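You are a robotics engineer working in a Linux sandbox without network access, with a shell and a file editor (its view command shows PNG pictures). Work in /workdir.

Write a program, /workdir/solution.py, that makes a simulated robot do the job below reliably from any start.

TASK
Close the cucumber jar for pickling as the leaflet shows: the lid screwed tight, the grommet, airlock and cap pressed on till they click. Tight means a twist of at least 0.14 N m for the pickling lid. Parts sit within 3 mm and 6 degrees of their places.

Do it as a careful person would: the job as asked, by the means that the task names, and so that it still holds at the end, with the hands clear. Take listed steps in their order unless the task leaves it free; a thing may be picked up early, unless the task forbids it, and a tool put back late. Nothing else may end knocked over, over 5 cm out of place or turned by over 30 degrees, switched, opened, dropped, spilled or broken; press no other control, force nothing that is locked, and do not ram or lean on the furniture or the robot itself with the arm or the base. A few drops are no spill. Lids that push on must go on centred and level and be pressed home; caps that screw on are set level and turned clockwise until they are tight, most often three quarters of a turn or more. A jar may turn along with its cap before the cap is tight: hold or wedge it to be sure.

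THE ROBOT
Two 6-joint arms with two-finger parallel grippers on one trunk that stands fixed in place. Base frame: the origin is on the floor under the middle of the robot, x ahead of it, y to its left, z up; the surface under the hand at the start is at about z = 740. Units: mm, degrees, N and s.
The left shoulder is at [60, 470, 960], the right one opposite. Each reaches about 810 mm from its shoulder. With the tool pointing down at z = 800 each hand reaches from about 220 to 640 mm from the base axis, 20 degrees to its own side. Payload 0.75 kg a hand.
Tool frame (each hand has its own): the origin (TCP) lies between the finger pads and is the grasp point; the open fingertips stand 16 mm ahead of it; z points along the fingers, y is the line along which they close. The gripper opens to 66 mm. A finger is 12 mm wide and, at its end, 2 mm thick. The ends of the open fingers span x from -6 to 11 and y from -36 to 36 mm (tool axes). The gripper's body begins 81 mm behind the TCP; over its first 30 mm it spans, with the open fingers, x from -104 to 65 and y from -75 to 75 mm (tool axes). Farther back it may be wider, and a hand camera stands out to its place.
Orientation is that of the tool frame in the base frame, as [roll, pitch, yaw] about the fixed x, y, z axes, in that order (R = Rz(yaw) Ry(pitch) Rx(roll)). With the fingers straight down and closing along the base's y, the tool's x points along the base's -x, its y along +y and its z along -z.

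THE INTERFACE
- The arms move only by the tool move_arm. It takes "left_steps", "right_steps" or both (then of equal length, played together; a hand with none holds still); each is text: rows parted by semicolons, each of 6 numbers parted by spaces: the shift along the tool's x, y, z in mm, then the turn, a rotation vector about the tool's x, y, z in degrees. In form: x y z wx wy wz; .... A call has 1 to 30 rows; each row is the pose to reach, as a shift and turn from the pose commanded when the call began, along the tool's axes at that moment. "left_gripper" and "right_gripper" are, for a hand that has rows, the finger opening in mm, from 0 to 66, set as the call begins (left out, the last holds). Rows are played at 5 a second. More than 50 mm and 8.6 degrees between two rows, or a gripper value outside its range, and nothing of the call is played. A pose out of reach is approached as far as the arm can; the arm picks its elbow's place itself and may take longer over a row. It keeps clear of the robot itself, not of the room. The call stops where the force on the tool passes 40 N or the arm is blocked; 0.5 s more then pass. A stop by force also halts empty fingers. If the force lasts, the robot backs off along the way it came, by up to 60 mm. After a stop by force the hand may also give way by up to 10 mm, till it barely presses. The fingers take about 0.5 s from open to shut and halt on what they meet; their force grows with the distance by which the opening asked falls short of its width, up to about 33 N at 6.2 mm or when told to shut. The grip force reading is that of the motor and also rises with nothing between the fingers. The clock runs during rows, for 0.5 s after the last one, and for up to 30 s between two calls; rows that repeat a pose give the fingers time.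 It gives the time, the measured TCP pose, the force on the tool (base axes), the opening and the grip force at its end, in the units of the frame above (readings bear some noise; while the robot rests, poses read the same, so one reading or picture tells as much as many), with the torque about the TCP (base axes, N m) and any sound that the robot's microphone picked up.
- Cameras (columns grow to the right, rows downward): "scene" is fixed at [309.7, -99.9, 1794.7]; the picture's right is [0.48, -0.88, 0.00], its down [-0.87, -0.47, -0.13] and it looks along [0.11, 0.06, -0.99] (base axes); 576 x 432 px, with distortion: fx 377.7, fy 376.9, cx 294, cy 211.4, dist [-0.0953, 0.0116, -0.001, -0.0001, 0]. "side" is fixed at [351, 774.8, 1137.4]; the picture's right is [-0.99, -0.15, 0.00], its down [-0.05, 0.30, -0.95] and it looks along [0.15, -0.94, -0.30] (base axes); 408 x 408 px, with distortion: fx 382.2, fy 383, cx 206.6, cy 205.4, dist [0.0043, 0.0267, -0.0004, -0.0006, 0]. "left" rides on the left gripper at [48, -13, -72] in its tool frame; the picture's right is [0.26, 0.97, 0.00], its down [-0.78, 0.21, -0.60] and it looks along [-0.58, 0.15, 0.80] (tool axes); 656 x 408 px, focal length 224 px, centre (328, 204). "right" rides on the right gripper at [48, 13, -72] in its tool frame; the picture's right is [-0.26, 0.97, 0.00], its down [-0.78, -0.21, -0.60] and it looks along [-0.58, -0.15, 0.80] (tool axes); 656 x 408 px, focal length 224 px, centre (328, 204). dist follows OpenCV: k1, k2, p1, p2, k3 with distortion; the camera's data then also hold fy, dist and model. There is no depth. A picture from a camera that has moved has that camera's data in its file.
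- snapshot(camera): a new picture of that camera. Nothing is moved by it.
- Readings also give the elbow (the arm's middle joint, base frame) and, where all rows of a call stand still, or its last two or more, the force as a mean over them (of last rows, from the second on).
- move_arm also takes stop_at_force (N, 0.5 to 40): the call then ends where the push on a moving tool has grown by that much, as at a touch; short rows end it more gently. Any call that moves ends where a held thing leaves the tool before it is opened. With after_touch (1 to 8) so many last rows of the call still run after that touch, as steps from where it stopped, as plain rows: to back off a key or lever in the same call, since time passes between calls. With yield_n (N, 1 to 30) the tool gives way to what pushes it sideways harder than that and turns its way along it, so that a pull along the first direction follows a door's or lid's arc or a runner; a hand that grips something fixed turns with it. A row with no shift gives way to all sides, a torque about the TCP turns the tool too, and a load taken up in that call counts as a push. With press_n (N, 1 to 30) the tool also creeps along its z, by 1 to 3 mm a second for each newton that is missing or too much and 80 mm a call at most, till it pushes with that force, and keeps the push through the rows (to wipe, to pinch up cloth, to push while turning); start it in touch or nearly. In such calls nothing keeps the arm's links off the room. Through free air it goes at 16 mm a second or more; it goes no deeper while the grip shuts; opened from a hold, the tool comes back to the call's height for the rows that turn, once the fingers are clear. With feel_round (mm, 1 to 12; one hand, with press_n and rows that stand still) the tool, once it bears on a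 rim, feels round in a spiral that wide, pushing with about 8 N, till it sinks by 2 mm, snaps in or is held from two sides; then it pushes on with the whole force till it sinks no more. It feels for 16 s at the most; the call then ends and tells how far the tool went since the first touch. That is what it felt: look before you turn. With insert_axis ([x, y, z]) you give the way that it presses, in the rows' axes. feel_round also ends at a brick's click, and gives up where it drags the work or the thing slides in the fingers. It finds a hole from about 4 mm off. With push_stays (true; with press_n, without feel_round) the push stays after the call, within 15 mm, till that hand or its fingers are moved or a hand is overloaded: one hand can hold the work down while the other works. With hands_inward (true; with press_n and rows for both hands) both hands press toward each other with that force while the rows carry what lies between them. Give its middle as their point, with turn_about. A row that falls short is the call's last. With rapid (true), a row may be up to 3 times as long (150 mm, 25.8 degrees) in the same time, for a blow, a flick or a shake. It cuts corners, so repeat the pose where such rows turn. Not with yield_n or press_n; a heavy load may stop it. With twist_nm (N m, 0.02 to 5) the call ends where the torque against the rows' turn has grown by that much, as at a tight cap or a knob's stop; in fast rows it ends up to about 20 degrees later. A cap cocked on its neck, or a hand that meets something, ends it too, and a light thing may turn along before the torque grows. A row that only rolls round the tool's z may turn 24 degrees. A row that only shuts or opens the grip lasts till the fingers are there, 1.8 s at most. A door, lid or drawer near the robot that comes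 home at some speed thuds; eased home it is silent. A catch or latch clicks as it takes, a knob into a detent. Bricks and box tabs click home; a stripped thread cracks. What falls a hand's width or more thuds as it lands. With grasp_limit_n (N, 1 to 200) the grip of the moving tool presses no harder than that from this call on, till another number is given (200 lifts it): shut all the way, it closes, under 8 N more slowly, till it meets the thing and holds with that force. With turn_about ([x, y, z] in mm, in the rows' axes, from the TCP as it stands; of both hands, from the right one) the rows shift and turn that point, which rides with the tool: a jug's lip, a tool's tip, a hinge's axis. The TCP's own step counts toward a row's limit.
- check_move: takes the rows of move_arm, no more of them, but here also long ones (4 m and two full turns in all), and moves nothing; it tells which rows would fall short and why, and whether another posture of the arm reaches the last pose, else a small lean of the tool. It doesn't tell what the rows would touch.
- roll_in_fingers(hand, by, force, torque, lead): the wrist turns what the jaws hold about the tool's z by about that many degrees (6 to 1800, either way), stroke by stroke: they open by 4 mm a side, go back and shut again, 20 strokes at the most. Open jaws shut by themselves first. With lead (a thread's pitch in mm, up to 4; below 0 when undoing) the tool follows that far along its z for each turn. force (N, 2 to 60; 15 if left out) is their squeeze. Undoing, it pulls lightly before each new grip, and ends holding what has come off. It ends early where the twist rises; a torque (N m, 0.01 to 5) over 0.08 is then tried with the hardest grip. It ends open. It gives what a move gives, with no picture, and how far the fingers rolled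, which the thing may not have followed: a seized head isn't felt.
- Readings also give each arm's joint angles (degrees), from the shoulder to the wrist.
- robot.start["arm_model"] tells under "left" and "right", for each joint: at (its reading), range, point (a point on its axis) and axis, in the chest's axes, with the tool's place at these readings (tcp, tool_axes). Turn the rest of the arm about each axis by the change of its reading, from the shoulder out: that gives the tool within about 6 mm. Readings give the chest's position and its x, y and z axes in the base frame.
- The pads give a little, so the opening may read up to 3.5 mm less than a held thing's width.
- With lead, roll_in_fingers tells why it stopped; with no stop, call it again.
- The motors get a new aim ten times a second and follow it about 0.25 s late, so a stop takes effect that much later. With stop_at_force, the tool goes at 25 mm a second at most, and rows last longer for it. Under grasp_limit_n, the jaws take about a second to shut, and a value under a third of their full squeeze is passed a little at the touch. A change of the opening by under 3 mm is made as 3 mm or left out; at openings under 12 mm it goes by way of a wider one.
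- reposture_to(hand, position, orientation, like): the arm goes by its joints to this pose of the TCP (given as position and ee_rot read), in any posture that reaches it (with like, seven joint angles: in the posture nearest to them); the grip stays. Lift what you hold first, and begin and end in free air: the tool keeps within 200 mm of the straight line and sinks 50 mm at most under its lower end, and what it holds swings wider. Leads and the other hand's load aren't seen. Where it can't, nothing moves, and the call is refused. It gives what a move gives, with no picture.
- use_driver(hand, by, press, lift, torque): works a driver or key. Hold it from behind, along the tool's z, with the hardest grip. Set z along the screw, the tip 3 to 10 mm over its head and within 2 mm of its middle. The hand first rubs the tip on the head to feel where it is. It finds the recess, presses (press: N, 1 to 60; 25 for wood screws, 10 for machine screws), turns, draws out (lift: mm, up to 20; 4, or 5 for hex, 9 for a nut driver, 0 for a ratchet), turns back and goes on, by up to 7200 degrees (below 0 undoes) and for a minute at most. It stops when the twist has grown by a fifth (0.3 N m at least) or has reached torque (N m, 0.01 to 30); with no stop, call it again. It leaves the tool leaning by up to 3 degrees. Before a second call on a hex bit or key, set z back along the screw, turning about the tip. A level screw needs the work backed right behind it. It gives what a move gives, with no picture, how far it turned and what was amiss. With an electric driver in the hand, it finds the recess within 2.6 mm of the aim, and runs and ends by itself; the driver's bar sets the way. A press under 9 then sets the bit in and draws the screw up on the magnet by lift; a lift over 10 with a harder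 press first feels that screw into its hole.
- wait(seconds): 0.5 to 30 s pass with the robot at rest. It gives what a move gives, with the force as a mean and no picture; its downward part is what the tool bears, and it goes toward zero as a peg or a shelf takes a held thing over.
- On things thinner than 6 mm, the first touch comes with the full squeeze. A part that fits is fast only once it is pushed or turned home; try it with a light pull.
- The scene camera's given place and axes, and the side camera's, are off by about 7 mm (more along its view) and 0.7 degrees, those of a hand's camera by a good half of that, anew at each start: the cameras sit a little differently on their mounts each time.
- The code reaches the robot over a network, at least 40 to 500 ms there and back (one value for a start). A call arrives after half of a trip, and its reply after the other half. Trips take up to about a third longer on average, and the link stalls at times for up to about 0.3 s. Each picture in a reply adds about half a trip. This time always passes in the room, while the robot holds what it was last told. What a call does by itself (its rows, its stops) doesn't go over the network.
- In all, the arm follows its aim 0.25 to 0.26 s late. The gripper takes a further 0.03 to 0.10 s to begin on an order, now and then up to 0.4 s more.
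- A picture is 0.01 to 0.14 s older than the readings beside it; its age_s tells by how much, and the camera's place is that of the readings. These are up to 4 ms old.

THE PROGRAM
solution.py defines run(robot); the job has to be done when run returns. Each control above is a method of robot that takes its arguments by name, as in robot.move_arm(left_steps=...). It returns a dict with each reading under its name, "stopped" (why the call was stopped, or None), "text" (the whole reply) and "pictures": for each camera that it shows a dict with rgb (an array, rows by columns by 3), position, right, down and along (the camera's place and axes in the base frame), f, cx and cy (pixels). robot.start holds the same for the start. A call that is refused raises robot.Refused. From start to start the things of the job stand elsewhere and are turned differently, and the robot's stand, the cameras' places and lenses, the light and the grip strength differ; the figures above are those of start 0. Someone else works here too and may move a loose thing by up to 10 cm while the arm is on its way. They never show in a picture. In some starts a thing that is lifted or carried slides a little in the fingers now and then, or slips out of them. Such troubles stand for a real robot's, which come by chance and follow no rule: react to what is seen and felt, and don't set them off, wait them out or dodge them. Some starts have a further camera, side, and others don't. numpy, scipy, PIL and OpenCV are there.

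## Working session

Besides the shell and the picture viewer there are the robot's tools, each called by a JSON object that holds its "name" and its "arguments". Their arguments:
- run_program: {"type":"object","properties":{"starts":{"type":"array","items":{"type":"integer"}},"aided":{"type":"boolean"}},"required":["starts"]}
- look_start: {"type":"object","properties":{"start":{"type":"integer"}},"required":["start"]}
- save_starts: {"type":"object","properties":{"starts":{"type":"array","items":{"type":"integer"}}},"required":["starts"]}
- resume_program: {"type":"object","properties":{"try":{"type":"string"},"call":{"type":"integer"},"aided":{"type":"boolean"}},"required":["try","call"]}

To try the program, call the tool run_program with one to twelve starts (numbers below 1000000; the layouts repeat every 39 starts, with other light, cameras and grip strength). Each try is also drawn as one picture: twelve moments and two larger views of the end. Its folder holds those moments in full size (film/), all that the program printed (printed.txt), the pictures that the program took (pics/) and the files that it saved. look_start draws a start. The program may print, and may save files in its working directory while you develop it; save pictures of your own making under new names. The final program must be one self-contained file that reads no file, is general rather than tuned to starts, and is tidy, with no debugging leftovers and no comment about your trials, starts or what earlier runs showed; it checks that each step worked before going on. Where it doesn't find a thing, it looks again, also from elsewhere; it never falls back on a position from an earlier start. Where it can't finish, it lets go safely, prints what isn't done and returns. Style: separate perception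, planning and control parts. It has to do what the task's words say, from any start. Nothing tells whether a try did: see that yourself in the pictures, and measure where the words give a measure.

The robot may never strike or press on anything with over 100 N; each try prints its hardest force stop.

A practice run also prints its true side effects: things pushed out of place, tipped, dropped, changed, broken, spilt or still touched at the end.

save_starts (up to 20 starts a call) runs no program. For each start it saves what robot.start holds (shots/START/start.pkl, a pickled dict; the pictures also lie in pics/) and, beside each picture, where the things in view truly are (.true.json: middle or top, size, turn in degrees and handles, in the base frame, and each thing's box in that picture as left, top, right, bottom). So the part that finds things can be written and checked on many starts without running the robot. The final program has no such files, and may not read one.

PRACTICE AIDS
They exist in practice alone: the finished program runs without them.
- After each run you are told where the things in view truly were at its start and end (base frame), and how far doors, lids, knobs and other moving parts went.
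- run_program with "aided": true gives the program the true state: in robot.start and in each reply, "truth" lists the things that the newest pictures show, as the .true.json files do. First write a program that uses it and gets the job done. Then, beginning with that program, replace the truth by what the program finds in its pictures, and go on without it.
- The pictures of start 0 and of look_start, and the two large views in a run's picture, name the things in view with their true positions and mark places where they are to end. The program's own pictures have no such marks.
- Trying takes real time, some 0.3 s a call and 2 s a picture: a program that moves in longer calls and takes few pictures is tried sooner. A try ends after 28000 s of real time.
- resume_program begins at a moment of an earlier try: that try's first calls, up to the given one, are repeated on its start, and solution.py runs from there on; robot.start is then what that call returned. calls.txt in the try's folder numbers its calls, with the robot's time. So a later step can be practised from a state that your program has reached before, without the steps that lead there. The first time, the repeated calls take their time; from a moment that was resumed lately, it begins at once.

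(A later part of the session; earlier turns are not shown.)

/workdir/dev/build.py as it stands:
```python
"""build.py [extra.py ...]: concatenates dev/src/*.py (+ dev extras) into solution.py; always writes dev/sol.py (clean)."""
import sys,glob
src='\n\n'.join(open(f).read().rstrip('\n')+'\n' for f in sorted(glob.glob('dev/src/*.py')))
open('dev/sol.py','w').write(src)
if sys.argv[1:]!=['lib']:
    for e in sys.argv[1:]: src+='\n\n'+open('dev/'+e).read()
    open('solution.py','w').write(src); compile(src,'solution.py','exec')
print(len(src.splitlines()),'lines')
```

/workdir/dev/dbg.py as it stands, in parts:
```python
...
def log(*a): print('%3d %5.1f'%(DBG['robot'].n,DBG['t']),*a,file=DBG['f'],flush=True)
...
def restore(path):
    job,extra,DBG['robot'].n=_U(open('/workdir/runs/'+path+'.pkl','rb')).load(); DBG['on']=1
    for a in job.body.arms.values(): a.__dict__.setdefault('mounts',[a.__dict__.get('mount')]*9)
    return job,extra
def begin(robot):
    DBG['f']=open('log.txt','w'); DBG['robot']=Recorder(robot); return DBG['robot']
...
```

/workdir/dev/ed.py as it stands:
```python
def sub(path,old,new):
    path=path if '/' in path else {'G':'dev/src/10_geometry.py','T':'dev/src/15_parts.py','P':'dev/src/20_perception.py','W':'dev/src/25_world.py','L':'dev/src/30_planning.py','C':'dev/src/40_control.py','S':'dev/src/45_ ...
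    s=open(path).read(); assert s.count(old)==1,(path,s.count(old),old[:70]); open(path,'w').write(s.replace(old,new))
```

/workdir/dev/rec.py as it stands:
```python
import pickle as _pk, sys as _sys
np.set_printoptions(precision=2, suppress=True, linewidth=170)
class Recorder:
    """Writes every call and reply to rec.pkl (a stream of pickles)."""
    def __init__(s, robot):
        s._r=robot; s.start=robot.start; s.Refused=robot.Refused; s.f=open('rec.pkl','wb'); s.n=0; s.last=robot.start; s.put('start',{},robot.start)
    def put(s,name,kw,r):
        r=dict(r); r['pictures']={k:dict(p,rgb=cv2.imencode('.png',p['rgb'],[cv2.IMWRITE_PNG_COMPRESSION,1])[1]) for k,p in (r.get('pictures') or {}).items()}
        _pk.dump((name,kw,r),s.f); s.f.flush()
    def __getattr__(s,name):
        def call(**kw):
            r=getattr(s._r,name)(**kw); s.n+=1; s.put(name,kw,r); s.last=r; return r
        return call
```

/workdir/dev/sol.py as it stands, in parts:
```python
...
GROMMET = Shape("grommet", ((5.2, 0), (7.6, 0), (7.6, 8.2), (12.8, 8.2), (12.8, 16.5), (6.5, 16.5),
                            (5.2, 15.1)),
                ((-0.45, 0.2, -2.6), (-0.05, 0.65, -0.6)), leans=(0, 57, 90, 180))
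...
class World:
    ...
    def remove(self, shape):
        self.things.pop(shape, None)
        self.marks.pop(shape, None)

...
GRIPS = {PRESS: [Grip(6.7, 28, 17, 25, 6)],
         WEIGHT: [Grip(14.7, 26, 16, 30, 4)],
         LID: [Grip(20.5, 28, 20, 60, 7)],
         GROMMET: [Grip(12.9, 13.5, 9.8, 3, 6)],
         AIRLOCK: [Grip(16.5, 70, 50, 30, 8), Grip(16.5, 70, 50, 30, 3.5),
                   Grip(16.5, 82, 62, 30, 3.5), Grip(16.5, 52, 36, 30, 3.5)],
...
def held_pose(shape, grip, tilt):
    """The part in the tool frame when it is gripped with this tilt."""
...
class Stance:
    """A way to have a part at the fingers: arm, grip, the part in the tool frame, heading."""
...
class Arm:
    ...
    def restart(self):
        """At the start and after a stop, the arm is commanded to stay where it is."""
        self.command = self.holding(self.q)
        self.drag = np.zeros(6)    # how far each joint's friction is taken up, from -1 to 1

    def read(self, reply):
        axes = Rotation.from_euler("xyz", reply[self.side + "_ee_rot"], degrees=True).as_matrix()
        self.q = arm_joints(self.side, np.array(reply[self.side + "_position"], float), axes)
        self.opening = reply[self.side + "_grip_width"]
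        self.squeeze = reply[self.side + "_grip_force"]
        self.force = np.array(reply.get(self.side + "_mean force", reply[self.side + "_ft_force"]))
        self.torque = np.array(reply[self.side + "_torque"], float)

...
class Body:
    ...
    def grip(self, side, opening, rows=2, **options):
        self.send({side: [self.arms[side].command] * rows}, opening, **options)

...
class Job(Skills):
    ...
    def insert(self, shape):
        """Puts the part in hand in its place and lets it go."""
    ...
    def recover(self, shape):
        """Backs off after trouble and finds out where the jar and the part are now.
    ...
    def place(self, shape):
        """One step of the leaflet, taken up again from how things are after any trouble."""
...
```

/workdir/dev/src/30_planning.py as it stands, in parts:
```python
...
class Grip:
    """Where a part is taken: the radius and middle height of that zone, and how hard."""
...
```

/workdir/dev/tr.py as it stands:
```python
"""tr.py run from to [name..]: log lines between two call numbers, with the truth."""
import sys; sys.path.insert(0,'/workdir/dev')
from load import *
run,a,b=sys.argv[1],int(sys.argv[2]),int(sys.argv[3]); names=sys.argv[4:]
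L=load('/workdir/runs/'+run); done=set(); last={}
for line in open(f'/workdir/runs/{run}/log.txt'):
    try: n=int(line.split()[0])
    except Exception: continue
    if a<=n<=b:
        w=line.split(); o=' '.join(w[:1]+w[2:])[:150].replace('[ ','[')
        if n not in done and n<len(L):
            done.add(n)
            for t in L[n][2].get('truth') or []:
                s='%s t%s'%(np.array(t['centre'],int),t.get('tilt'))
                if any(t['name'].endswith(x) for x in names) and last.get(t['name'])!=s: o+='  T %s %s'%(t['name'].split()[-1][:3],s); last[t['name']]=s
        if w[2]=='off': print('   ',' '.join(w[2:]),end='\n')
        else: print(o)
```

{"name": "run_program", "arguments": {"starts": [84,85,86,87,88,89,90,91], "aided": true}}

```text
start 84: the program ran to its end; ended at 461 s after 318 calls; force stops 0; side effects: none; picture: runs/048_start84/film.png
truly, at the start (base frame, mm): cucumber jar middle [423.0, -154.0, 822.0], turned -152.0 degrees; pickle press middle [280.0, 58.0, 759.0], turned -2.0 degrees; pickling weight middle [410.0, 199.0, 757.0], turned 46.0 degrees; airlock float middle [556.0, -112.0, 761.0], turned 36.0 degrees; pickling lid middle [414.0, 39.0, 758.0], turned -93.0 degrees; grommet middle [438.0, -386.0, 748.0], turned 124.0 degrees; airlock middle [282.0, -47.0, 757.0], turned 126.0 degrees; airlock cap middle [333.0, -468.0, 746.0], turned -95.0 degrees; airlock block middle [450.0, -300.0, 754.0], turned -90.0 degrees
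truly, at the end (base frame, mm): cucumber jar middle [423.0, -154.0, 823.0], turned -152.0 degrees; pickle press middle [423.0, -154.0, 881.0], turned -28.0 degrees; pickling weight middle [423.0, -154.0, 883.0], turned 6.0 degrees; airlock float middle [422.0, -155.0, 971.0], turned -18.0 degrees; pickling lid middle [423.0, -154.0, 909.0], turned 164.0 degrees; grommet middle [423.0, -154.0, 928.0], turned 153.0 degrees; airlock middle [423.0, -154.0, 962.0], turned -27.0 degrees; airlock cap middle [423.0, -154.0, 1007.0], turned -55.0 degrees; pinwheel middle [300.0, 756.0, 755.0], turned 11.0 degrees; pinwheel middle [380.0, 756.0, 755.0], turned -100.0 degrees; pinwheel middle [460.0, 756.0, 755.0], turned 8.0 degrees
press: in place
weight: in place
lid: tight, with a twist of 0.33 N m read at the wrist
lid: in place
grommet: in place
airlock: in place
float: in place
cap: in place

start 85: the program ran to its end; ended at 842 s after 472 calls; force stops 0; side effects: none; picture: runs/048_start85/film.png
truly, at the start (base frame, mm): cucumber jar middle [496.0, -53.0, 822.0], turned -79.0 degrees; pickle press middle [263.0, 69.0, 759.0], turned -175.0 degrees; pickling weight middle [309.0, 284.0, 757.0], turned 45.0 degrees; airlock float middle [304.0, -240.0, 761.0], turned -44.0 degrees; pickling lid middle [475.0, 135.0, 758.0], turned 83.0 degrees; grommet middle [244.0, -230.0, 748.0], turned 100.0 degrees; airlock middle [363.0, -47.0, 757.0], turned -117.0 degrees; airlock cap middle [564.0, -324.0, 746.0], turned -13.0 degrees; airlock block middle [450.0, -200.0, 754.0], turned -90.0 degrees
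truly, at the end (base frame, mm): cucumber jar middle [546.0, -52.0, 822.0], turned -85.0 degrees; pickle press middle [547.0, -52.0, 881.0], turned 151.0 degrees; pickling weight middle [547.0, -52.0, 883.0], turned -4.0 degrees; airlock float middle [544.0, -53.0, 971.0], turned 54.0 degrees; pickling lid middle [546.0, -52.0, 909.0], turned -118.0 degrees; grommet middle [546.0, -52.0, 928.0], turned -15.0 degrees; airlock middle [546.0, -52.0, 962.0], turned -143.0 degrees; airlock cap middle [546.0, -52.0, 1007.0], turned 93.0 degrees
press: the press is held in a way that does not reach the jar
press: in place
weight: in place
lid: the lid is not where it was
lid: the lid is not where it was
lid: tight, with a twist of 0.49 N m read at the wrist
lid: in place
grommet: in place
airlock: in place
float: in place
cap: in place

start 86: the program ran to its end; ended at 544 s after 320 calls; force stops 0; side effects: none; picture: runs/048_start86/film.png
truly, at the start (base frame, mm): cucumber jar middle [360.0, -204.0, 822.0], turned 0.0 degrees; pickle press middle [304.0, -3.0, 759.0], turned 143.0 degrees; pickling weight middle [466.0, -28.0, 757.0], turned 79.0 degrees; airlock float middle [242.0, -221.0, 761.0], turned -93.0 degrees; pickling lid middle [444.0, 150.0, 758.0], turned -113.0 degrees; grommet middle [220.0, -278.0, 748.0], turned -26.0 degrees; airlock middle [248.0, -142.0, 757.0], turned -169.0 degrees; airlock cap middle [357.0, -438.0, 746.0], turned 133.0 degrees; airlock block middle [400.0, -350.0, 754.0], turned -90.0 degrees; pickling leaflet middle [679.0, -50.0, 873.0], turned -103.0 degrees
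truly, at the end (base frame, mm): cucumber jar middle [359.0, -205.0, 823.0], turned -4.0 degrees; pickle press middle [360.0, -205.0, 881.0], turned 119.0 degrees; pickling weight middle [360.0, -206.0, 883.0], turned 71.0 degrees; airlock float middle [360.0, -206.0, 971.0], turned -114.0 degrees; pickling lid middle [359.0, -205.0, 909.0], turned 113.0 degrees; grommet middle [359.0, -205.0, 928.0], turned 62.0 degrees; airlock middle [359.0, -205.0, 962.0], turned -127.0 degrees; airlock cap middle [359.0, -205.0, 1007.0], turned 139.0 degrees; airlock block middle [400.0, -350.0, 754.0], turned -90.0 degrees
press: in place
weight: in place
lid: tight, with a twist of 0.66 N m read at the wrist
lid: in place
grommet: in place
airlock: in place
float: in place
cap: in place

start 87: the program ran to its end; ended at 457 s after 341 calls; force stops 0; side effects: none; picture: runs/048_start87/film.png
truly, at the start (base frame, mm): cucumber jar middle [337.0, -137.0, 822.0], turned -139.0 degrees; pickle press middle [362.0, 14.0, 759.0], turned -112.0 degrees; pickling weight middle [294.0, 165.0, 757.0], turned -97.0 degrees; airlock float middle [515.0, -36.0, 761.0], turned 72.0 degrees; pickling lid middle [443.0, 184.0, 758.0], turned -95.0 degrees; grommet middle [462.0, -65.0, 748.0], turned 57.0 degrees; airlock middle [486.0, -164.0, 757.0], turned 76.0 degrees; airlock cap middle [292.0, -326.0, 746.0], turned -105.0 degrees; airlock block middle [450.0, -250.0, 754.0], turned -90.0 degrees; pickling leaflet middle [715.0, -76.0, 873.0], turned -98.0 degrees
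truly, at the end (base frame, mm): cucumber jar middle [337.0, -136.0, 822.0], turned -141.0 degrees; pickle press middle [337.0, -136.0, 881.0], turned -120.0 degrees; pickling weight middle [337.0, -136.0, 883.0], turned -115.0 degrees; airlock float middle [339.0, -134.0, 971.0], turned 62.0 degrees; pickling lid middle [337.0, -136.0, 909.0], turned 84.0 degrees; grommet middle [337.0, -136.0, 928.0], turned 62.0 degrees; airlock middle [337.0, -136.0, 962.0], turned -40.0 degrees; airlock cap middle [337.0, -136.0, 1007.0], turned -84.0 degrees
press: in place
weight: in place
lid: tight, with a twist of 0.63 N m read at the wrist
lid: in place
grommet: in place
airlock: in place
float: in place
cap: in place

start 88: the program ran to its end; ended at 657 s after 442 calls; force stops 0; side effects: none; picture: runs/048_start88/film.png
truly, at the start (base frame, mm): cucumber jar middle [572.0, -77.0, 822.0], turned 169.0 degrees; pickle press middle [552.0, 41.0, 759.0], turned 105.0 degrees; pickling weight middle [349.0, 41.0, 757.0], turned 142.0 degrees; airlock float middle [385.0, -59.0, 761.0], turned 3.0 degrees; pickling lid middle [501.0, 311.0, 758.0], turned -103.0 degrees; grommet middle [473.0, -85.0, 748.0], turned -56.0 degrees; airlock middle [390.0, -144.0, 757.0], turned -56.0 degrees; airlock cap middle [620.0, -212.0, 746.0], turned 92.0 degrees; airlock block middle [500.0, -200.0, 754.0], turned -90.0 degrees
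truly, at the end (base frame, mm): cucumber jar middle [572.0, -76.0, 822.0], turned 165.0 degrees; pickle press middle [572.0, -76.0, 881.0], turned 82.0 degrees; pickling weight middle [572.0, -76.0, 883.0], turned 111.0 degrees; airlock float middle [571.0, -77.0, 971.0], turned -76.0 degrees; pickling lid middle [572.0, -76.0, 909.0], turned 97.0 degrees; grommet middle [572.0, -76.0, 928.0], turned -89.0 degrees; airlock middle [572.0, -76.0, 962.0], turned -71.0 degrees; airlock cap middle [572.0, -76.0, 1007.0], turned 81.0 degrees
press: in place
weight: in place
lid: tight, with a twist of 0.66 N m read at the wrist
lid: in place
grommet: in place
airlock: in place
float: in place
cap: in place

start 89: the program ran to its end; ended at 1042 s after 336 calls; force stops 0; side effects: pk grommet on the floor; picture: runs/048_start89/film.png
truly, at the start (base frame, mm): cucumber jar middle [402.0, 122.0, 822.0], turned 19.0 degrees; pickle press middle [452.0, 319.0, 759.0], turned 84.0 degrees; pickling weight middle [583.0, 284.0, 757.0], turned -75.0 degrees; airlock float middle [491.0, -35.0, 761.0], turned -8.0 degrees; pickling lid middle [612.0, 141.0, 758.0], turned -11.0 degrees; grommet middle [427.0, -300.0, 748.0], turned -141.0 degrees; airlock middle [336.0, -2.0, 757.0], turned 35.0 degrees; airlock cap middle [575.0, -124.0, 746.0], turned 26.0 degrees; airlock block middle [500.0, -200.0, 754.0], turned -90.0 degrees
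truly, at the end (base frame, mm): cucumber jar middle [402.0, 122.0, 823.0], turned 18.0 degrees; pickle press middle [402.0, 122.0, 881.0], turned 57.0 degrees; pickling weight middle [402.0, 123.0, 883.0], turned -101.0 degrees; airlock float middle [491.0, -35.0, 761.0], turned -8.0 degrees; pickling lid middle [402.0, 122.0, 909.0], turned -118.0 degrees; grommet middle [322.0, 320.0, 10.0], turned 138.0 degrees; airlock middle [336.0, -2.0, 757.0], turned 35.0 degrees; airlock cap middle [575.0, -124.0, 746.0], turned 26.0 degrees
press: in place
weight: in place
lid: tight, with a twist of 0.67 N m read at the wrist
lid: in place
grommet: the arm did not get there: stopped in row 2 (right hand): the held thing left the tool; the commanded pose is now the measured one
grommet: the grommet is not where it was
grommet: the grommet is nowhere to be seen
grommet: the grommet is nowhere to be seen
grommet: the grommet is nowhere to be seen
grommet: the grommet is nowhere to be seen
Stopped: the grommet is not in place after 6 attempts. Not done: grommet, airlock, float, cap.

start 90: the program ran to its end; ended at 473 s after 340 calls; force stops 0; side effects: none; picture: runs/048_start90/film.png
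truly, at the start (base frame, mm): cucumber jar middle [386.0, -48.0, 822.0], turned 1.0 degrees; pickle press middle [421.0, 75.0, 759.0], turned 105.0 degrees; pickling weight middle [561.0, 170.0, 757.0], turned -126.0 degrees; airlock float middle [257.0, -129.0, 761.0], turned 89.0 degrees; pickling lid middle [481.0, -200.0, 758.0], turned 90.0 degrees; grommet middle [577.0, -172.0, 748.0], turned 77.0 degrees; airlock middle [335.0, -178.0, 757.0], turned 136.0 degrees; airlock cap middle [525.0, -395.0, 746.0], turned -101.0 degrees; airlock block middle [450.0, -300.0, 754.0], turned -90.0 degrees
truly, at the end (base frame, mm): cucumber jar middle [385.0, -48.0, 823.0], turned -3.0 degrees; pickle press middle [386.0, -47.0, 881.0], turned 88.0 degrees; pickling weight middle [386.0, -47.0, 883.0], turned -157.0 degrees; airlock float middle [384.0, -48.0, 971.0], turned 77.0 degrees; pickling lid middle [385.0, -48.0, 909.0], turned 2.0 degrees; grommet middle [385.0, -48.0, 928.0], turned 102.0 degrees; airlock middle [385.0, -48.0, 962.0], turned -41.0 degrees; airlock cap middle [385.0, -48.0, 1007.0], turned -60.0 degrees; pinwheel middle [380.0, 756.0, 755.0], turned -100.0 degrees
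press: in place
weight: in place
lid: tight, with a twist of 0.66 N m read at the wrist
lid: in place
grommet: in place
airlock: in place
float: in place
cap: in place

start 91: the program ran to its end; ended at 572 s after 383 calls; force stops 0; side effects: none; picture: runs/048_start91/film.png
truly, at the start (base frame, mm): cucumber jar middle [534.0, -187.0, 822.0], turned 128.0 degrees; pickle press middle [324.0, 0.0, 759.0], turned 10.0 degrees; pickling weight middle [399.0, 137.0, 757.0], turned 155.0 degrees; airlock float middle [297.0, -234.0, 761.0], turned -123.0 degrees; pickling lid middle [493.0, -18.0, 758.0], turned -85.0 degrees; grommet middle [306.0, -357.0, 748.0], turned -144.0 degrees; airlock middle [384.0, -106.0, 757.0], turned 101.0 degrees; airlock cap middle [467.0, -392.0, 746.0], turned -134.0 degrees; airlock block middle [450.0, -300.0, 754.0], turned -90.0 degrees
truly, at the end (base frame, mm): cucumber jar middle [534.0, -188.0, 822.0], turned 119.0 degrees; pickle press middle [535.0, -187.0, 881.0], turned -29.0 degrees; pickling weight middle [535.0, -187.0, 883.0], turned 128.0 degrees; airlock float middle [533.0, -190.0, 971.0], turned 156.0 degrees; pickling lid middle [534.0, -188.0, 909.0], turned -103.0 degrees; grommet middle [534.0, -188.0, 928.0], turned -141.0 degrees; airlock middle [534.0, -188.0, 962.0], turned -75.0 degrees; airlock cap middle [534.0, -188.0, 1007.0], turned -119.0 degrees; pinwheel middle [300.0, 756.0, 755.0], turned 11.0 degrees; pinwheel middle [380.0, 756.0, 755.0], turned -100.0 degrees; pinwheel middle [460.0, 756.0, 755.0], turned 8.0 degrees
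press: in place
weight: in place
lid: the lid is not where it was
lid: there is no clear way for the arm
lid: the arm did not get there: stopped in row 4 (right hand): the held thing left the tool; the commanded pose is now the measured one
lid: tight, with a twist of 0.67 N m read at the wrist
lid: in place
grommet: in place
airlock: in place
float: in place
cap: in place
```

```bash
cd /workdir && n=$(grep -m1 "CHECKPOINT grommet" runs/048_start89/log.txt | awk '{print $1}'); python3 dev/tr.py 048_start89 $n $((n+26)) grommet | cut -c1-200 | head -60
```

```text
153 fit p153 lid 0.94/0.98/1.00 d [0.6 -0.1 -0.1] 0.5 deg foot [401.1 121.5 890.5]  T gro [ 427 -300  748] t0
153 CHECKPOINT grommet call 153
153 PICK grommet right tilt 36 head 125 cost 3.8 [424.7 -301.3 748.2]
154 mv l 16 p [300.1 539.8 1110.5] F [2.6 0.3 1.2] tz -0.07 g 49.9 0.0
155 mv r 17 p [431.7 -312.1 856.6] F [-3.1 -0.8 2. ] tz -0.05 g 38.1 0.0
156 fit p156 grommet 0.91/1.00/1.00 d [-0.9 0.4 -1.3] 0.0 deg foot [423.8 -300.9 738.7]
156 fit p156 grommet 0.91/1.00/1.00 d [0.6 0.2 0.1] 0.0 deg foot [424.5 -300.7 738.8]
157 mv r 3 p [434.4 -309.7 825.8] F [0.6 -0.7 1.8] tz 0.03 g 38.1 0.0
158 mv r 3 p [430.4 -308.3 772. ] F [-2.6 -0.4 2.6] tz 0.0 g 38.1 0.2
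159 fit p159 grommet 0.88/1.00/0.84 d [-0.1 0.3 0.2] 0.0 deg foot [424.3 -300.4 739. ]
160 mv r 2 p [432.1 -305.4 767. ] F [-1.2 -0.7 1.6] tz 0.01 g 38.1 0.0
    off [2. 0.2 0.8]
161 mv r 2 p [429.5 -304.8 765.5] F [-2.7 0.3 0.2] tz -0.06 g 38.1 0.1
    off [-0.8 0.8 -0.7]
162 mv r 9 p [428.7 -304.4 765.2] F [-2.9 -0.6 1.9] tz -0.02 g 21.8 3.3  T gro [ 426 -301  749] t0
162 HELD [1.2 -0. -2. ] [-0.6 0. -0.8]
163 mv r 4 p [430.8 -305.1 821.3] F [-0.8 -0.5 -2. ] tz -0.03 g 20.5 5.0  T gro [ 428 -302  800] t1
164 INSERT  T gro [ 429 -302  800] t1
165 mv r 14 p [370.2 118.3 1005.2] F [-2.3 -4.6 0.2] tz 0.02 g 20.5 4.2  T gro [374 120 981] t1
166 fit p166 lid 0.76/0.87/1.00 d [0.3 0.3 0.8] 0.0 deg foot [401.4 121.8 891.3]
167 mv r 3 p [395.4 120.5 975.9] F [-2.8 -5.3 -0.8] tz -0.05 g 24.6 4.7  T gro [399 123 952] t1
168 mv r 2 p [396.4 120.1 956.7] F [-2. -3. 0.8] tz -0.02 g 13.8 3.1 {'stopped': 'stopped in row 2 (right hand): the held thing left the tool; the com  T gro [402 123 935] t49
168 TROUBLE the arm did not get there: stopped in row 2 (right hand): the held thing left the tool; the commanded pose is now the measured one
168 BACK_OFF
169 mv r 3 p [396.3 121. 957.6] F [0.3 0.8 1. ] tz -0.03 g 12.5 3.8  T gro [402 125 935] t52
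170 mv r 3 p [396.7 122.7 1015.5] F [-5. -7. -0.9] tz 0.04 g 12.5 3.3  T gro [403 126 993] t52
170 TROUBLE the grommet has slipped out of the fingers
170 FIND_JAR
171 mv r 3 p [373.4 94.4 1018.6] F [5. 6.8 1.7] tz 0.02 g 65.9 0.0 {'heard': 'thud'}  T gro [164  65 617] t174
172 fit p172 lid 0.74/0.91/1.00 d [0.2 -0.3 0.1] 0.0 deg foot [401.7 121.5 891.4]  T gro [283 209  13] t63
172 FIND_ON_JAR
173 mv r 3 p [409.7 92.7 1050.8] F [-5. -6.7 -2.4] tz -0.05 g 65.9 0.1  T gro [322 320  10] t56
175 mv r 2 p [410.5 93.1 1051.2] F [3.4 3.8 2.9] tz 0.0 g 65.9 0.1
176 fit p174 lid 0.93/0.60/1.00 d [-0.5 -0.3 0.7] 0.0 deg foot [401.1 121.2 892.1]
176 AGREED None
176 FIND
176 SWEEP
177 mv r 11 p [262.6 -192.8 1059. ] F [2.5 2.9 0.8] tz 0.08 g 65.9 0.1
179 mv r 6 p [428.6 -190.9 1054.7] F [-5. -3.6 -2.7] tz -0.06 g 65.9 0.1
```

```bash
cd /workdir && for r in 021_start15 025_start17 027_start22 036_start47 037_start59 038_start61 038_start64; do echo == $r; n=$(grep -m1 "grommet has slipped" runs/$r/log.txt | awk '{print $1}'); python3 dev/tr.py $r $((n-9)) $((n+1)) grommet 2>/dev/null | grep " mv \|HELD" | sed "s/{'stopped.*held thing left the tool[^T]*/LEFT /; s/ F \[[^]]*\] tz [-0-9.]*//" | cut -c1-130 ; done
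```

```text
== 021_start15
165 mv r 16 p [306.7 -537.7 1110.8] g 50.2 0.0  T gro [369  76 748] t0
166 mv l 16 p [367.8 76.6 827.5] g 37.4 0.1
168 mv l 3 p [363.4 79.8 773.7] g 37.4 0.1
170 mv l 2 p [365.4 77.6 767. ] g 37.4 0.1
171 mv l 9 p [366.2 77.1 767.3] g 20.2 3.8  T gro [370  76 749] t0
171 HELD [0.6 -0. -0.6] [-0.32 0. -0.95]
172 mv l 4 p [366.4 76.7 822.8] g 12.6 0.1 LEFT T gro [361 158 752] t71
173 mv l 3 p [365.8 76.1 823.6] g 0.0 0.0  T gro [361 163 752] t90
174 mv l 4 p [366.4 76.4 881.5] g 0.0 0.1
175 mv l 9 p [335.3 -44.8 993.8] g 65.6 0.1
== 025_start17
18 mv r 12 p [572.1 -409.6 827.2] g 38.0 0.1  T gro [ 574 -412  748] t0
20 mv r 3 p [575.7 -409.2 777.3] g 38.0 0.1
22 mv r 3 p [575.4 -409.4 767.7] g 38.0 0.0
23 mv r 9 p [575.8 -410.4 766.8] g 22.9 2.2
23 HELD [-0.2 0. -1.2] [-0.01 -0. -1. ]
24 mv r 4 p [575.6 -410.6 821.4] g 21.8 0.1  T gro [ 573 -412  748] t0
26 mv r 18 p [576. -405.7 823.7] g 0.0 18.4 LEFT 
27 mv r 8 p [542.1 -147.5 845.9] g 0.0 17.8
28 mv r 10 p [296.6 -381.2 813.7] g 52.0 0.1
== 027_start22
190 mv r 2 p [504.7 -339.9 769.2] g 37.6 0.1  T gro [ 503 -337  748] t0
191 mv r 2 p [504.7 -339.9 769.1] g 37.6 0.0
192 mv r 2 p [506.9 -339.4 768.8] g 37.6 0.1
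193 mv r 2 p [505.8 -339.8 768.2] g 37.6 0.0
194 mv r 9 p [503.8 -340.8 768.3] g 22.7 2.0  T gro [ 502 -337  749] t0
194 HELD [-2.1 0. -2.8] [0.01 -0. -1. ]
195 mv r 4 p [506.1 -339. 823.8] g 22.7 2.3  T gro [ 505 -335  804] t1
197 mv r 9 p [379.5 -219.1 1043.8] g 13.1 0.1 LEFT T gro [ 417 -190  769] t72
198 mv r 3 p [379.1 -219.4 1044.1] g 0.0 17.2  T gro [ 442 -177  748] t180
199 mv r 3 p [379.8 -220. 1100.8] g 0.0 17.3
200 mv r 5 p [388.5 -208.1 1012.3] g 65.9 0.0
== 036_start47
189 mv r 3 p [226.3 -283.1 774. ] g 38.1 0.1
191 mv r 2 p [226. -283.6 765.5] g 38.1 0.0
192 mv r 9 p [224.5 -283.7 765.1] g 22.7 1.9  T gro [ 219 -278  749] t0
192 HELD [0.4 0. -0.5] [0.31 -0. -0.95]
193 mv r 4 p [227.7 -281.6 822.7] g 22.7 1.8  T gro [ 222 -276  806] t1
195 mv r 15 p [243.1 -251.2 1016.2] g 0.0 6.9 LEFT T gro [ 341 -488  752] t72
196 mv r 3 p [243.4 -251. 1016.1] g 0.0 7.0  T gro [ 366 -500  750] t56
197 mv r 4 p [243.5 -251.3 1073.5] g 0.0 7.3
198 mv r 8 p [289. -238.6 856. ] g 65.5 0.2
== 037_start59
201 mv r 3 p [261.7 -306.8 767. ] g 38.2 0.1
202 mv r 9 p [260.9 -308.3 766.3] g 23.2 2.1  T gro [ 261 -312  748] t0
202 HELD [-1.7 -0. -0.9] [-0.01 0. -1. ]
203 mv r 4 p [263. -307.9 822.3] g 23.2 2.5  T gro [ 262 -311  805] t1
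205 mv r 11 p [445. -84.4 1000.4] g 23.2 2.4  T gro [448 -86 982] t13
207 mv r 4 p [446.8 -85. 977.5] g 15.0 0.1 LEFT T gro [447 -92 929] t0
208 mv r 3 p [447.1 -84.8 977.5] g 0.2 0.0 LEFT 
209 mv r 3 p [447. -84.6 1035.5] g 0.2 0.2
210 mv r 4 p [455.5 -76.3 1018.8] g 66.0 0.2
== 038_start61
189 mv r 3 p [508.5 -335.6 781.7] g 37.8 0.1
191 mv r 3 p [505.3 -339.8 769.9] g 37.8 0.0
192 mv r 9 p [504.6 -340.5 767.9] g 22.6 2.1  T gro [ 504 -336  748] t0
192 HELD [-1.3 0. -2.1] [0.01 -0. -1. ]
193 mv r 4 p [504.9 -338.8 823. ] g 22.6 1.2  T gro [ 504 -335  804] t1
195 mv r 9 p [423.8 -232.4 959.3] g 6.2 0.0 LEFT T gro [ 480 -285  753] t102
196 mv r 3 p [424.3 -232. 959.5] g 0.0 6.1  T gro [ 472 -281  750] t56
197 mv r 4 p [424.3 -233. 1015.6] g 0.0 6.3
198 mv r 27 p [435.4 -218.5 868.5] g 66.0 0.1
== 038_start64
262 mv r 2 p [535.8 -51.6 770.4] g 38.0 0.0  T gro [541 -46 748] t0
263 mv r 2 p [534.2 -51.6 766.9] g 38.0 0.0
264 mv r 2 p [534. -51.5 766.4] g 38.0 0.0
265 mv r 2 p [534.3 -52.6 768.1] g 38.0 0.0
266 mv r 9 p [534.9 -51.6 768.2] g 23.6 1.7  T gro [541 -46 749] t0
266 HELD [-0.4 0. -0.2] [-0.57 -0. -0.82]
267 mv r 4 p [536.6 -51.4 821.5] g 23.6 1.4  T gro [543 -46 802] t1
269 mv r 11 p [478.4 10.9 1064.5] g 4.2 0.1 LEFT T gro [508 -26 752] t91
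270 mv r 3 p [479.2 10.6 1064.6] g 0.0 17.9  T gro [508 -26 752] t90
271 mv r 4 p [456.2 -11.9 1110.1] g 0.0 18.1
272 mv r 8 p [473.8 1.9 858. ] g 66.0 0.0
```

```bash
cd /workdir && grep -n "floor" dev/src/*.py | cut -c1-170; grep -n "def held_in" -A28 dev/src/30_planning.py | head -60; sed -n 60,135p dev/src/30_planning.py
```

```text
dev/src/30_planning.py:10:    floor: float = 0.0         # the fingertips stay above this height of the part
dev/src/30_planning.py:96:    room = grip.height - grip.floor - 5 * abs(axis[0])

@cache
def nearness_field(shape):
    """FIELD_MARGIN less the distance from the part, over radius and height in half mm."""
    size = 2 * int(shape.height + 2 * FIELD_MARGIN), 2 * int(shape.radius + FIELD_MARGIN)
    outside = np.ones(size, np.uint8)
    corners = 2 * (np.array(shape.profile) + [0, FIELD_MARGIN])
    cv2.fillPoly(outside, [np.round(corners).astype(np.int32)], 0)
    return np.maximum(FIELD_MARGIN - cv2.distanceTransform(outside, cv2.DIST_L2, 5) / 2, 0)


def distance_to(thing, points):
    offset = points - thing.foot
    height = offset @ thing.axis
    radius = np.sqrt(np.maximum(np.sum(offset**2, axis=-1) - height**2, 0))
    cells = 2 * np.stack([radius, height + FIELD_MARGIN], axis=-1)
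    return FIELD_MARGIN - sample(nearness_field(thing.shape), cells)


def distance_to_fixtures(points):
    """The distance from the robot's own stand, from the table's far corners and from its back."""
    x, y, z = np.moveaxis(points, -1, 0)
    return np.minimum.reduce([
        np.hypot(np.maximum(x - STAND_FRONT, 0), np.maximum(z - STAND_TOP, 0)),
        np.maximum(np.hypot(x - 60, np.abs(y) - 470) - ARM_BASE_RADIUS, z - ARM_BASE_TOP),
        np.maximum.reduce([740 - x, 380 - np.abs(y), z - 960]), 860 - x])


def tilted_axis(tilt):
    """A part's axis in the tool frame when the fingers lean by tilt against it."""
    return -about(1, tilt)[:, 2]


def held_pose(shape, grip, tilt):
    """The part in the tool frame when it is gripped with this tilt."""
    axis = tilted_axis(tilt)
    room = grip.height - grip.floor - 5 * abs(axis[0])
    depth = np.clip(room / -axis[2], 2.5, 10) if abs(tilt) < 50 else min(grip.radius, 9)
    height = grip.height
    if abs(tilt) > 130:
        depth, height = 4.0, min(height, shape.height - 7.5)
    return Thing(shape, np.array([FINGERTIP_X, 0, FINGERTIP_Z - depth]) - height * axis, axis)


def pressed_pose(shape, tilt):
    """The part in the tool frame when the fingertips touch its top with this tilt."""
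    axis = tilted_axis(tilt)
    tips = FINGER_EDGES[1:3] * [1, 0, 1]
    shares = np.exp(-tips @ axis)
    return Thing(shape, shares @ tips / shares.sum() - shape.height * axis, axis)


@dataclass(frozen=True)
class Stance:
    """A way to have a part at the fingers: arm, grip, the part in the tool frame, heading."""
    side: str
    grip: Grip
    held: Thing
    heading: float = 0.0
    cost: float = np.inf

    @property
    def pinch(self):
        """The point of the tool that lies on the part's axis, between the fingers."""
        return self.held.at(self.grip.height)

    def tool(self, thing):
        axes = thing.frame @ about(2, self.heading) @ frame_along(self.held.axis).T
        return thing.foot - axes @ self.held.foot, axes

    def charged(self, cost):
        return replace(self, cost=self.cost + cost)


def costs_of(stances):
    return np.array([stance.cost for stance in stances])
```

```bash
cd /workdir && python3 - <<'EOF'
import sys; sys.path.insert(0,'dev')
from ed import sub
sub('L',"GROMMET: [Grip(12.9, 13.5, 9.8, 3, 6)]","GROMMET: [Grip(12.9, 12.5, 6, 3, 6)]")
sub('S',"if self.hold and self.body.arms[self.hold.side].opening < self.hold.grip.radius:","if self.hold and self.body.arms[self.hold.side].opening < SHUT:")
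sub('L',"WIDE_OPEN = 66.0\n","WIDE_OPEN, SHUT = 66.0, 3.0\n")
EOF
sed -n 135,330p dev/src/30_planning.py; head -20 dev/mock.py
```

```text
    return np.array([stance.cost for stance in stances])


def awkwardness(q):
    """A cost of postures that grows near the limits, the stretched arm and the straight wrist."""
    spare = np.minimum.reduce([np.min(q - JOINT_MIN, axis=-1), np.min(JOINT_MAX - q, axis=-1),
                               q[..., 2] - 17, q[..., 4] - 7])
    cost = ((q[..., 3] / 70)**2 + (q[..., 5] / 110)**2 + (np.maximum(50 - q[..., 2], 0) / 20)**2
            + (np.maximum(35 - q[..., 4], 0) / 18)**2 + 3 * np.maximum(7 - spare, 0))
    return np.where(spare > 0.5, cost, np.inf)


def tightness(gap):
    """A cost of narrow gaps; the balls that stand for the arm are a little larger than it."""
    cost = 4 / np.maximum(gap - 4, 1) + 5 * np.maximum(CLEARANCE - gap, 0)
    return np.where(gap > -2, cost, np.inf)


class Planner:
    """Finds stances, ways to bring a part to the jar, routes and places to look from."""

    def __init__(self, world):
        self.world, self.rig = world, world.rig
        self.shunned = []          # arms and their joint angles at which a step has failed

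    def clearance(self, side, q, opening, load=None, close=(), things=None):
        """The least gap between arm, hand or load and the room at each set of joint angles.

        The fingers may come nearer to the table and to the shapes in close than to the rest.
        """
        elbow, wrist, tcp, axes = self.rig.chain(side, q)
        fingers = both_fingers(FINGER_BALLS[:, :3], opening).reshape(-1, 3)
        carried = load.hull(10).reshape(-1, 3) if load else np.zeros((0, 3))
        local = np.vstack([fingers, HAND_BALLS[:, :3], carried])
        back = unit(elbow - wrist)
        points = [tcp[:, None] + local @ np.swapaxes(axes, 1, 2)]
        for balls, pointer in ((FORELINK_BALLS, SIDES[side] * axes[..., 2]), (HINDLINK_BALLS, UP)):
            ways = np.stack([back, unit(np.cross(pointer, back))], axis=1)
            points.append(wrist[:, None] + balls[:, :2] @ ways)
        points = np.concatenate(points, axis=1)
        radii = np.r_[FINGER_BALLS[:, 3], FINGER_BALLS[:, 3], HAND_BALLS[:, 3],
                      np.zeros(len(carried)), FORELINK_BALLS[:, 2], HINDLINK_BALLS[:, 2]]
        grace = 5.5 * (np.arange(len(radii)) < len(fingers))
        gaps = [points[..., 2] - TABLE_Z + grace, distance_to_fixtures(points)]
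        gaps += [obstacle.distance(points) for obstacle in self.world.obstacles]
        for thing in self.world.others() if things is None else things:
            gaps.append(distance_to(thing, points) + grace * (thing.shape in close))
        return np.min(np.minimum.reduce(gaps) - radii, axis=1)

    def joints(self, stance, thing, rise=0.0):
        tcp, axes = stance.tool(thing)
        return self.rig.joints(stance.side, tcp + np.multiply.outer(rise, UP), axes)

    def heading_costs(self, stance, thing, rise):
        """For each heading, the cost of coming straight down on the thing from rise above it."""
        stance = replace(stance, heading=HEADINGS)
        levels = [self.joints(stance, thing, share * rise) for share in (0, 0.25, 0.6, 1)]
        costs = np.max([awkwardness(q) for q in levels], axis=0)
        costs[np.any(np.abs(levels[0] - levels[-1]) > 40, axis=1)] = np.inf
        usable = np.isfinite(costs)
        if usable.any():
            things = self.world.others(thing.shape) + [thing]
            close = [thing.shape] + (self.world.stack if thing.foot[2] > TABLE_Z + 100 else [])
            gaps = self.clearance(stance.side, np.vstack([q[usable] for q in levels]),
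                                  stance.grip.opening, None, close, things)
            costs[usable] += tightness(gaps.reshape(len(levels), -1).min(axis=0))
            for side, q in self.shunned:
                apart = np.abs(levels[0][usable] - q).max(axis=1)
                costs[usable] += 2.5 * (side == stance.side) * np.exp(-(apart / 20)**2)
        return costs

    def headed(self, stance, thing, rise=HOVER):
        """The stance with its best heading on the thing; its cost is infinite if it has none."""
        costs = self.heading_costs(stance, thing, rise)
        return replace(stance, heading=HEADINGS[np.argmin(costs)], cost=costs.min())

    def stances(self, thing, rise=HOVER, unusual=False):
        """The best stance on the thing for each arm, tilt and grip; unusual ones if asked."""
        lean, grips = angle_between(thing.axis, UP), GRIPS[thing.shape]
        stances = []
        for side, grip, tilt in product(self.world.hands, grips if unusual else grips[:1], TILTS):
            stance = Stance(side, grip, held_pose(thing.shape, grip, tilt))
            slant = abs(abs(tilt) - lean)
            if slant <= (95 if unusual or thing.shape is AIRLOCK else 50):
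                stance = self.headed(stance, thing, rise)
            stances.append(stance.charged((slant / 30)**2 + (grip is not grips[0])))
        return stances

    def pressing(self, thing, side):
        """The stance to press on a part's top with the fingertips, of this arm if it suits."""
        stances = [self.headed(Stance(arm, TOUCHES[thing.shape], pressed_pose(thing.shape, tilt)),
                               thing, 40).charged((tilt / 12)**2 + 3 * (arm != side))
                   for arm, tilt in product(self.world.hands, DOWNWARD_TILTS)]
        if not np.isfinite(costs_of(stances).min()):
            raise Trouble(f"neither arm can press on the {thing.shape.name}")
        return stances[np.argmin(costs_of(stances))]

    def stroke(self, lid, side):
        """The stance to begin a clockwise stroke on the lid with, and the angle that it allows."""
        grip, options = GRIPS[LID][0], []
        for arm, tilt in product(self.world.hands, DOWNWARD_TILTS):
            stance = Stance(arm, grip, held_pose(LID, grip, tilt), HEADINGS)
            costs, q = self.heading_costs(stance, lid, 25), self.joints(stance, lid)
            smooth = np.abs(q - np.roll(q, 1, axis=0)).max(axis=1) < 2.5 * HEADING_STEP
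            smooth &= np.roll(costs, 1) < 9
            for start in np.flatnonzero(costs < 9):
                steps = np.argmin(np.r_[smooth[start - np.arange(int(160 / HEADING_STEP))], False])
                span = steps * HEADING_STEP
                if span >= 30:
                    mean = costs[start - np.arange(steps + 1)].mean()
                    cost = 300 / span + (tilt / 20)**2 + 0.5 * mean + (arm != side)
                    options.append((replace(stance, heading=HEADINGS[start], cost=cost), span))
        if not options:
            raise Trouble("neither arm can turn the lid")
        return min(options, key=lambda option: option[0].cost)

    def free_spots(self, shape, count):
        """Places on the table, spread out and clear of everything, to set a part down at."""
        grid = level_grid(np.arange(330.0, 580, 20), np.arange(-300.0, 301, 20), TABLE_Z)
        grid = grid.reshape(-1, 3)
        gaps = [obstacle.distance(grid) - 10 for obstacle in self.world.obstacles]
        gaps += [level_length(grid - thing.middle)
                 - (70 if thing.shape in (JAR, AIRLOCK) else thing.shape.radius + 10)
                 for thing in self.world.others(shape)]
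        room = np.min(gaps, axis=0) - max(shape.radius, shape.height / 2)
        merit = np.minimum(room, 40) - 0.15 * level_length(grid - [330, 0, 0])
        merit[room < 8] = -np.inf
        spots = []
        while len(spots) < count and np.isfinite(merit.max()):
            spots.append(grid[np.argmax(merit)])
            merit[level_length(grid - spots[-1]) < 55] = -np.inf
        return spots

    def rests(self, shape, lying=False):
        """Poses in which a part can be left on the table to be taken again in another way."""
        leans = {shape.leans[0]} | {90} & set(shape.leans if lying else ())
        spots = self.free_spots(shape, 4 if 90 in leans else 8)
        return [rest for spot in spots for rest in table_poses(shape, sorted(leans), spot, 6)]

    def cheapest_way(self, thing, goal, rise, unusual):
        """The cost of bringing a part to its goal, the first stance, and where that leg ends."""
        picks = self.stances(thing, HOVER, unusual)
        finish = costs_of(self.stances(goal, rise, unusual))
        direct = costs_of(picks) + finish
        if direct.min() < RELAY_COST + 2 * finish.min():
            return direct.min(), picks[np.argmin(direct)], goal
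        rests = self.rests(thing.shape, lying=thing.axis[2] < 0.5)
        table = np.array([finish] + [costs_of(self.stances(at, HOVER, unusual)) for at in rests])
        onward = np.r_[0.0, np.full(len(rests), np.inf)]
        for _ in range(2):
            best = np.min(table + onward[:, None], axis=0)
            onward[1:] = RELAY_COST + np.min(table[1:] + best, axis=1)
        total = costs_of(picks) + table + onward[:, None]
        rest, pick = np.unravel_index(np.argmin(total), total.shape)
        return total.min(), picks[pick], ([goal] + rests)[rest]

    def first_leg(self, thing, goal, rise):
        """The stance to take a part with and where to bring it: the goal, or a rest on the way."""
        cost, stance, end = self.cheapest_way(thing, goal, rise, unusual=False)
        if cost > 25:
            cost, stance, end = self.cheapest_way(thing, goal, rise, unusual=True)
        if not np.isfinite(cost):
            raise Trouble(f"no grasp brings the {thing.shape.name} to the jar")
        return stance, end

    def route(self, side, start, end, opening, load=None):
        """Joint angles to pass through on a clear way from start to end."""
        def raised(q):
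            vias = [q + [0, -lift, fold, 0, (lift - fold) * np.cos(np.radians(q[3])), 0]
                    for lift in (9, 20, 34) for fold in (0, lift, 2 * lift)]
            for via in vias:
                via[4] = np.clip(via[4], 15, 118)
            return [q] + [via for via in vias if np.isfinite(awkwardness(via))]

        if not np.isfinite(end).all():
            raise Trouble("a pose is out of reach")
        ends = self.clearance(side, np.array([start, end]), opening, load)
        paths = [np.array([start, a, b, end]) for a, b in product(raised(start), raised(end))]
        paths.sort(key=lambda path: np.abs(np.diff(path, axis=0)).max(axis=1).sum())
        best, best_spare = None, -12.0
        for path in paths:
            q = np.vstack([np.linspace(a, b, int(np.abs(b - a).max() / 2) + 2)
                           for a, b in zip(path, path[1:])])
            tcp = self.rig.tool(side, q)[0]
            wanted = [gap - 2 + 0.15 * np.linalg.norm(tcp - tcp[i], axis=1)
                      for gap, i in zip(ends, (0, -1))]
            gaps = self.clearance(side, q, opening, load)
            spare = np.min(gaps - np.minimum(np.minimum(*wanted), 24))
            if spare >= 0:
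                return list(path[1:])
            if spare > best_spare and gaps.min() > min(ends.min() - 1, 3):
                best, best_spare = list(path[1:]), spare
        if best is None:
            raise Trouble("there is no clear way for the arm")
        return best

"""Offline smoke test: crude kinematic robot, perception replaced by truth. python3 dev/mock.py 0 1 2 [-v]"""
import sys,os,pickle,traceback,time,io
sys.path.insert(0,'dev'); from load import *
G={'__name__':'solution'}; exec(compile(open('solution.py').read(),'solution.py','exec'),G); globals().update({k:v for k,v in G.items() if not k.startswith('__')})
NM={'cucumber jar':JAR,'pickle press':PRESS,'pickling weight':WEIGHT,'pickling lid':LID,'grommet':GROMMET,'airlock':AIRLOCK,'airlock float':FLOAT,'airlock cap':CAP,'airlock block':BLOCK}
SEATZ={PRESS:862,WEIGHT:865.5,LID:899,GROMMET:920,AIRLOCK:918,FLOAT:950,CAP:1001}
class Mock:
    class Refused(Exception): pass
    def __init__(s,n):
        s.start=pickle.load(open(f'shots/{n}/start.pkl','rb')); T=truth0(n); s.t=0; s.calls=0; s.pics=0; s.things={}; s.rnd=np.random.default_rng(n)
        for k,sh in NM.items():
            if k in T:
                t=T[k]; ax=about(2,t['yaw']+90)[:,0] if t.get('tilt',0)>45 else UP
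                s.things[sh]=resting(sh,t['centre'],ax)
        L=T.get('pickling leaflet'); aw=about(2,L['yaw']+90)[:,0] if L else None
        s.obst=obstacles(T,G); s.things.pop(BLOCK,0)
        s.q={};s.P={};s.R={};s.g={};s.held={};s.F={};s.tq={};s.turn=0;s.clicked=set();s.hit=set()
        for side in SIDES:
            q=np.delete(s.start[side+'_joint angles'],2); s.q[side]=q; s.P[side],s.R[side]=arm_chain(side,q+gravity_lead(q))[2:]; s.g[side]=66.; s.held[side]=None; s.F[side]=np.zeros(3); s.tq[side]=np.zeros(3)
    def on(s,t): return np.linalg.norm(t.foot[:2]-s.things[JAR].foot[:2])<20 and t.shape is not JAR
```

```bash
cd /workdir && cat > dev/x89.py <<'EOF'
def run(robot):
    r=begin(robot); job,_=restore('048_start89/ck_grommet'); r.n=0
    for a in job.body.arms.values(): a.read(robot.start); a.restart()
    job.working='right'; w=job.world; g=GRIPS[GROMMET][0]
    job.hold=Stance('right',g,held_pose(GROMMET,g,36),125.,3.); w.remove(GROMMET)
    try:
        job.recover(GROMMET); job.place(GROMMET); print('done')
    except Exception: log('CRASH',_tb.format_exc())
EOF
python3 dev/build.py rec.py dbg.py x89.py | tail -1
```

```text
2488 lines
```

{"name": "resume_program", "arguments": {"try": "048_start89", "call": 168, "aided": true}}

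```text
start 89: the program ran to its end; ended at 442 s after 62 calls; force stops 0; side effects: none; picture: runs/049_start89/film.png
truly, at the start (base frame, mm): cucumber jar middle [402.0, 122.0, 822.0], turned 19.0 degrees; pickle press middle [452.0, 319.0, 759.0], turned 84.0 degrees; pickling weight middle [583.0, 284.0, 757.0], turned -75.0 degrees; airlock float middle [491.0, -35.0, 761.0], turned -8.0 degrees; pickling lid middle [612.0, 141.0, 758.0], turned -11.0 degrees; grommet middle [427.0, -300.0, 748.0], turned -141.0 degrees; airlock middle [336.0, -2.0, 757.0], turned 35.0 degrees; airlock cap middle [575.0, -124.0, 746.0], turned 26.0 degrees; airlock block middle [500.0, -200.0, 754.0], turned -90.0 degrees
truly, at the end (base frame, mm): cucumber jar middle [402.0, 122.0, 823.0], turned 18.0 degrees; pickle press middle [402.0, 122.0, 881.0], turned 57.0 degrees; pickling weight middle [402.0, 123.0, 883.0], turned -101.0 degrees; airlock float middle [491.0, -35.0, 761.0], turned -8.0 degrees; pickling lid middle [402.0, 122.0, 909.0], turned -118.0 degrees; grommet middle [402.0, 122.0, 928.0], turned -161.0 degrees; airlock middle [336.0, -2.0, 757.0], turned 35.0 degrees; airlock cap middle [575.0, -124.0, 746.0], turned 26.0 degrees; airlock block middle [500.0, -200.0, 754.0], turned -90.0 degrees; pickling leaflet middle [795.0, -51.0, 873.0], turned -93.0 degrees
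done
```

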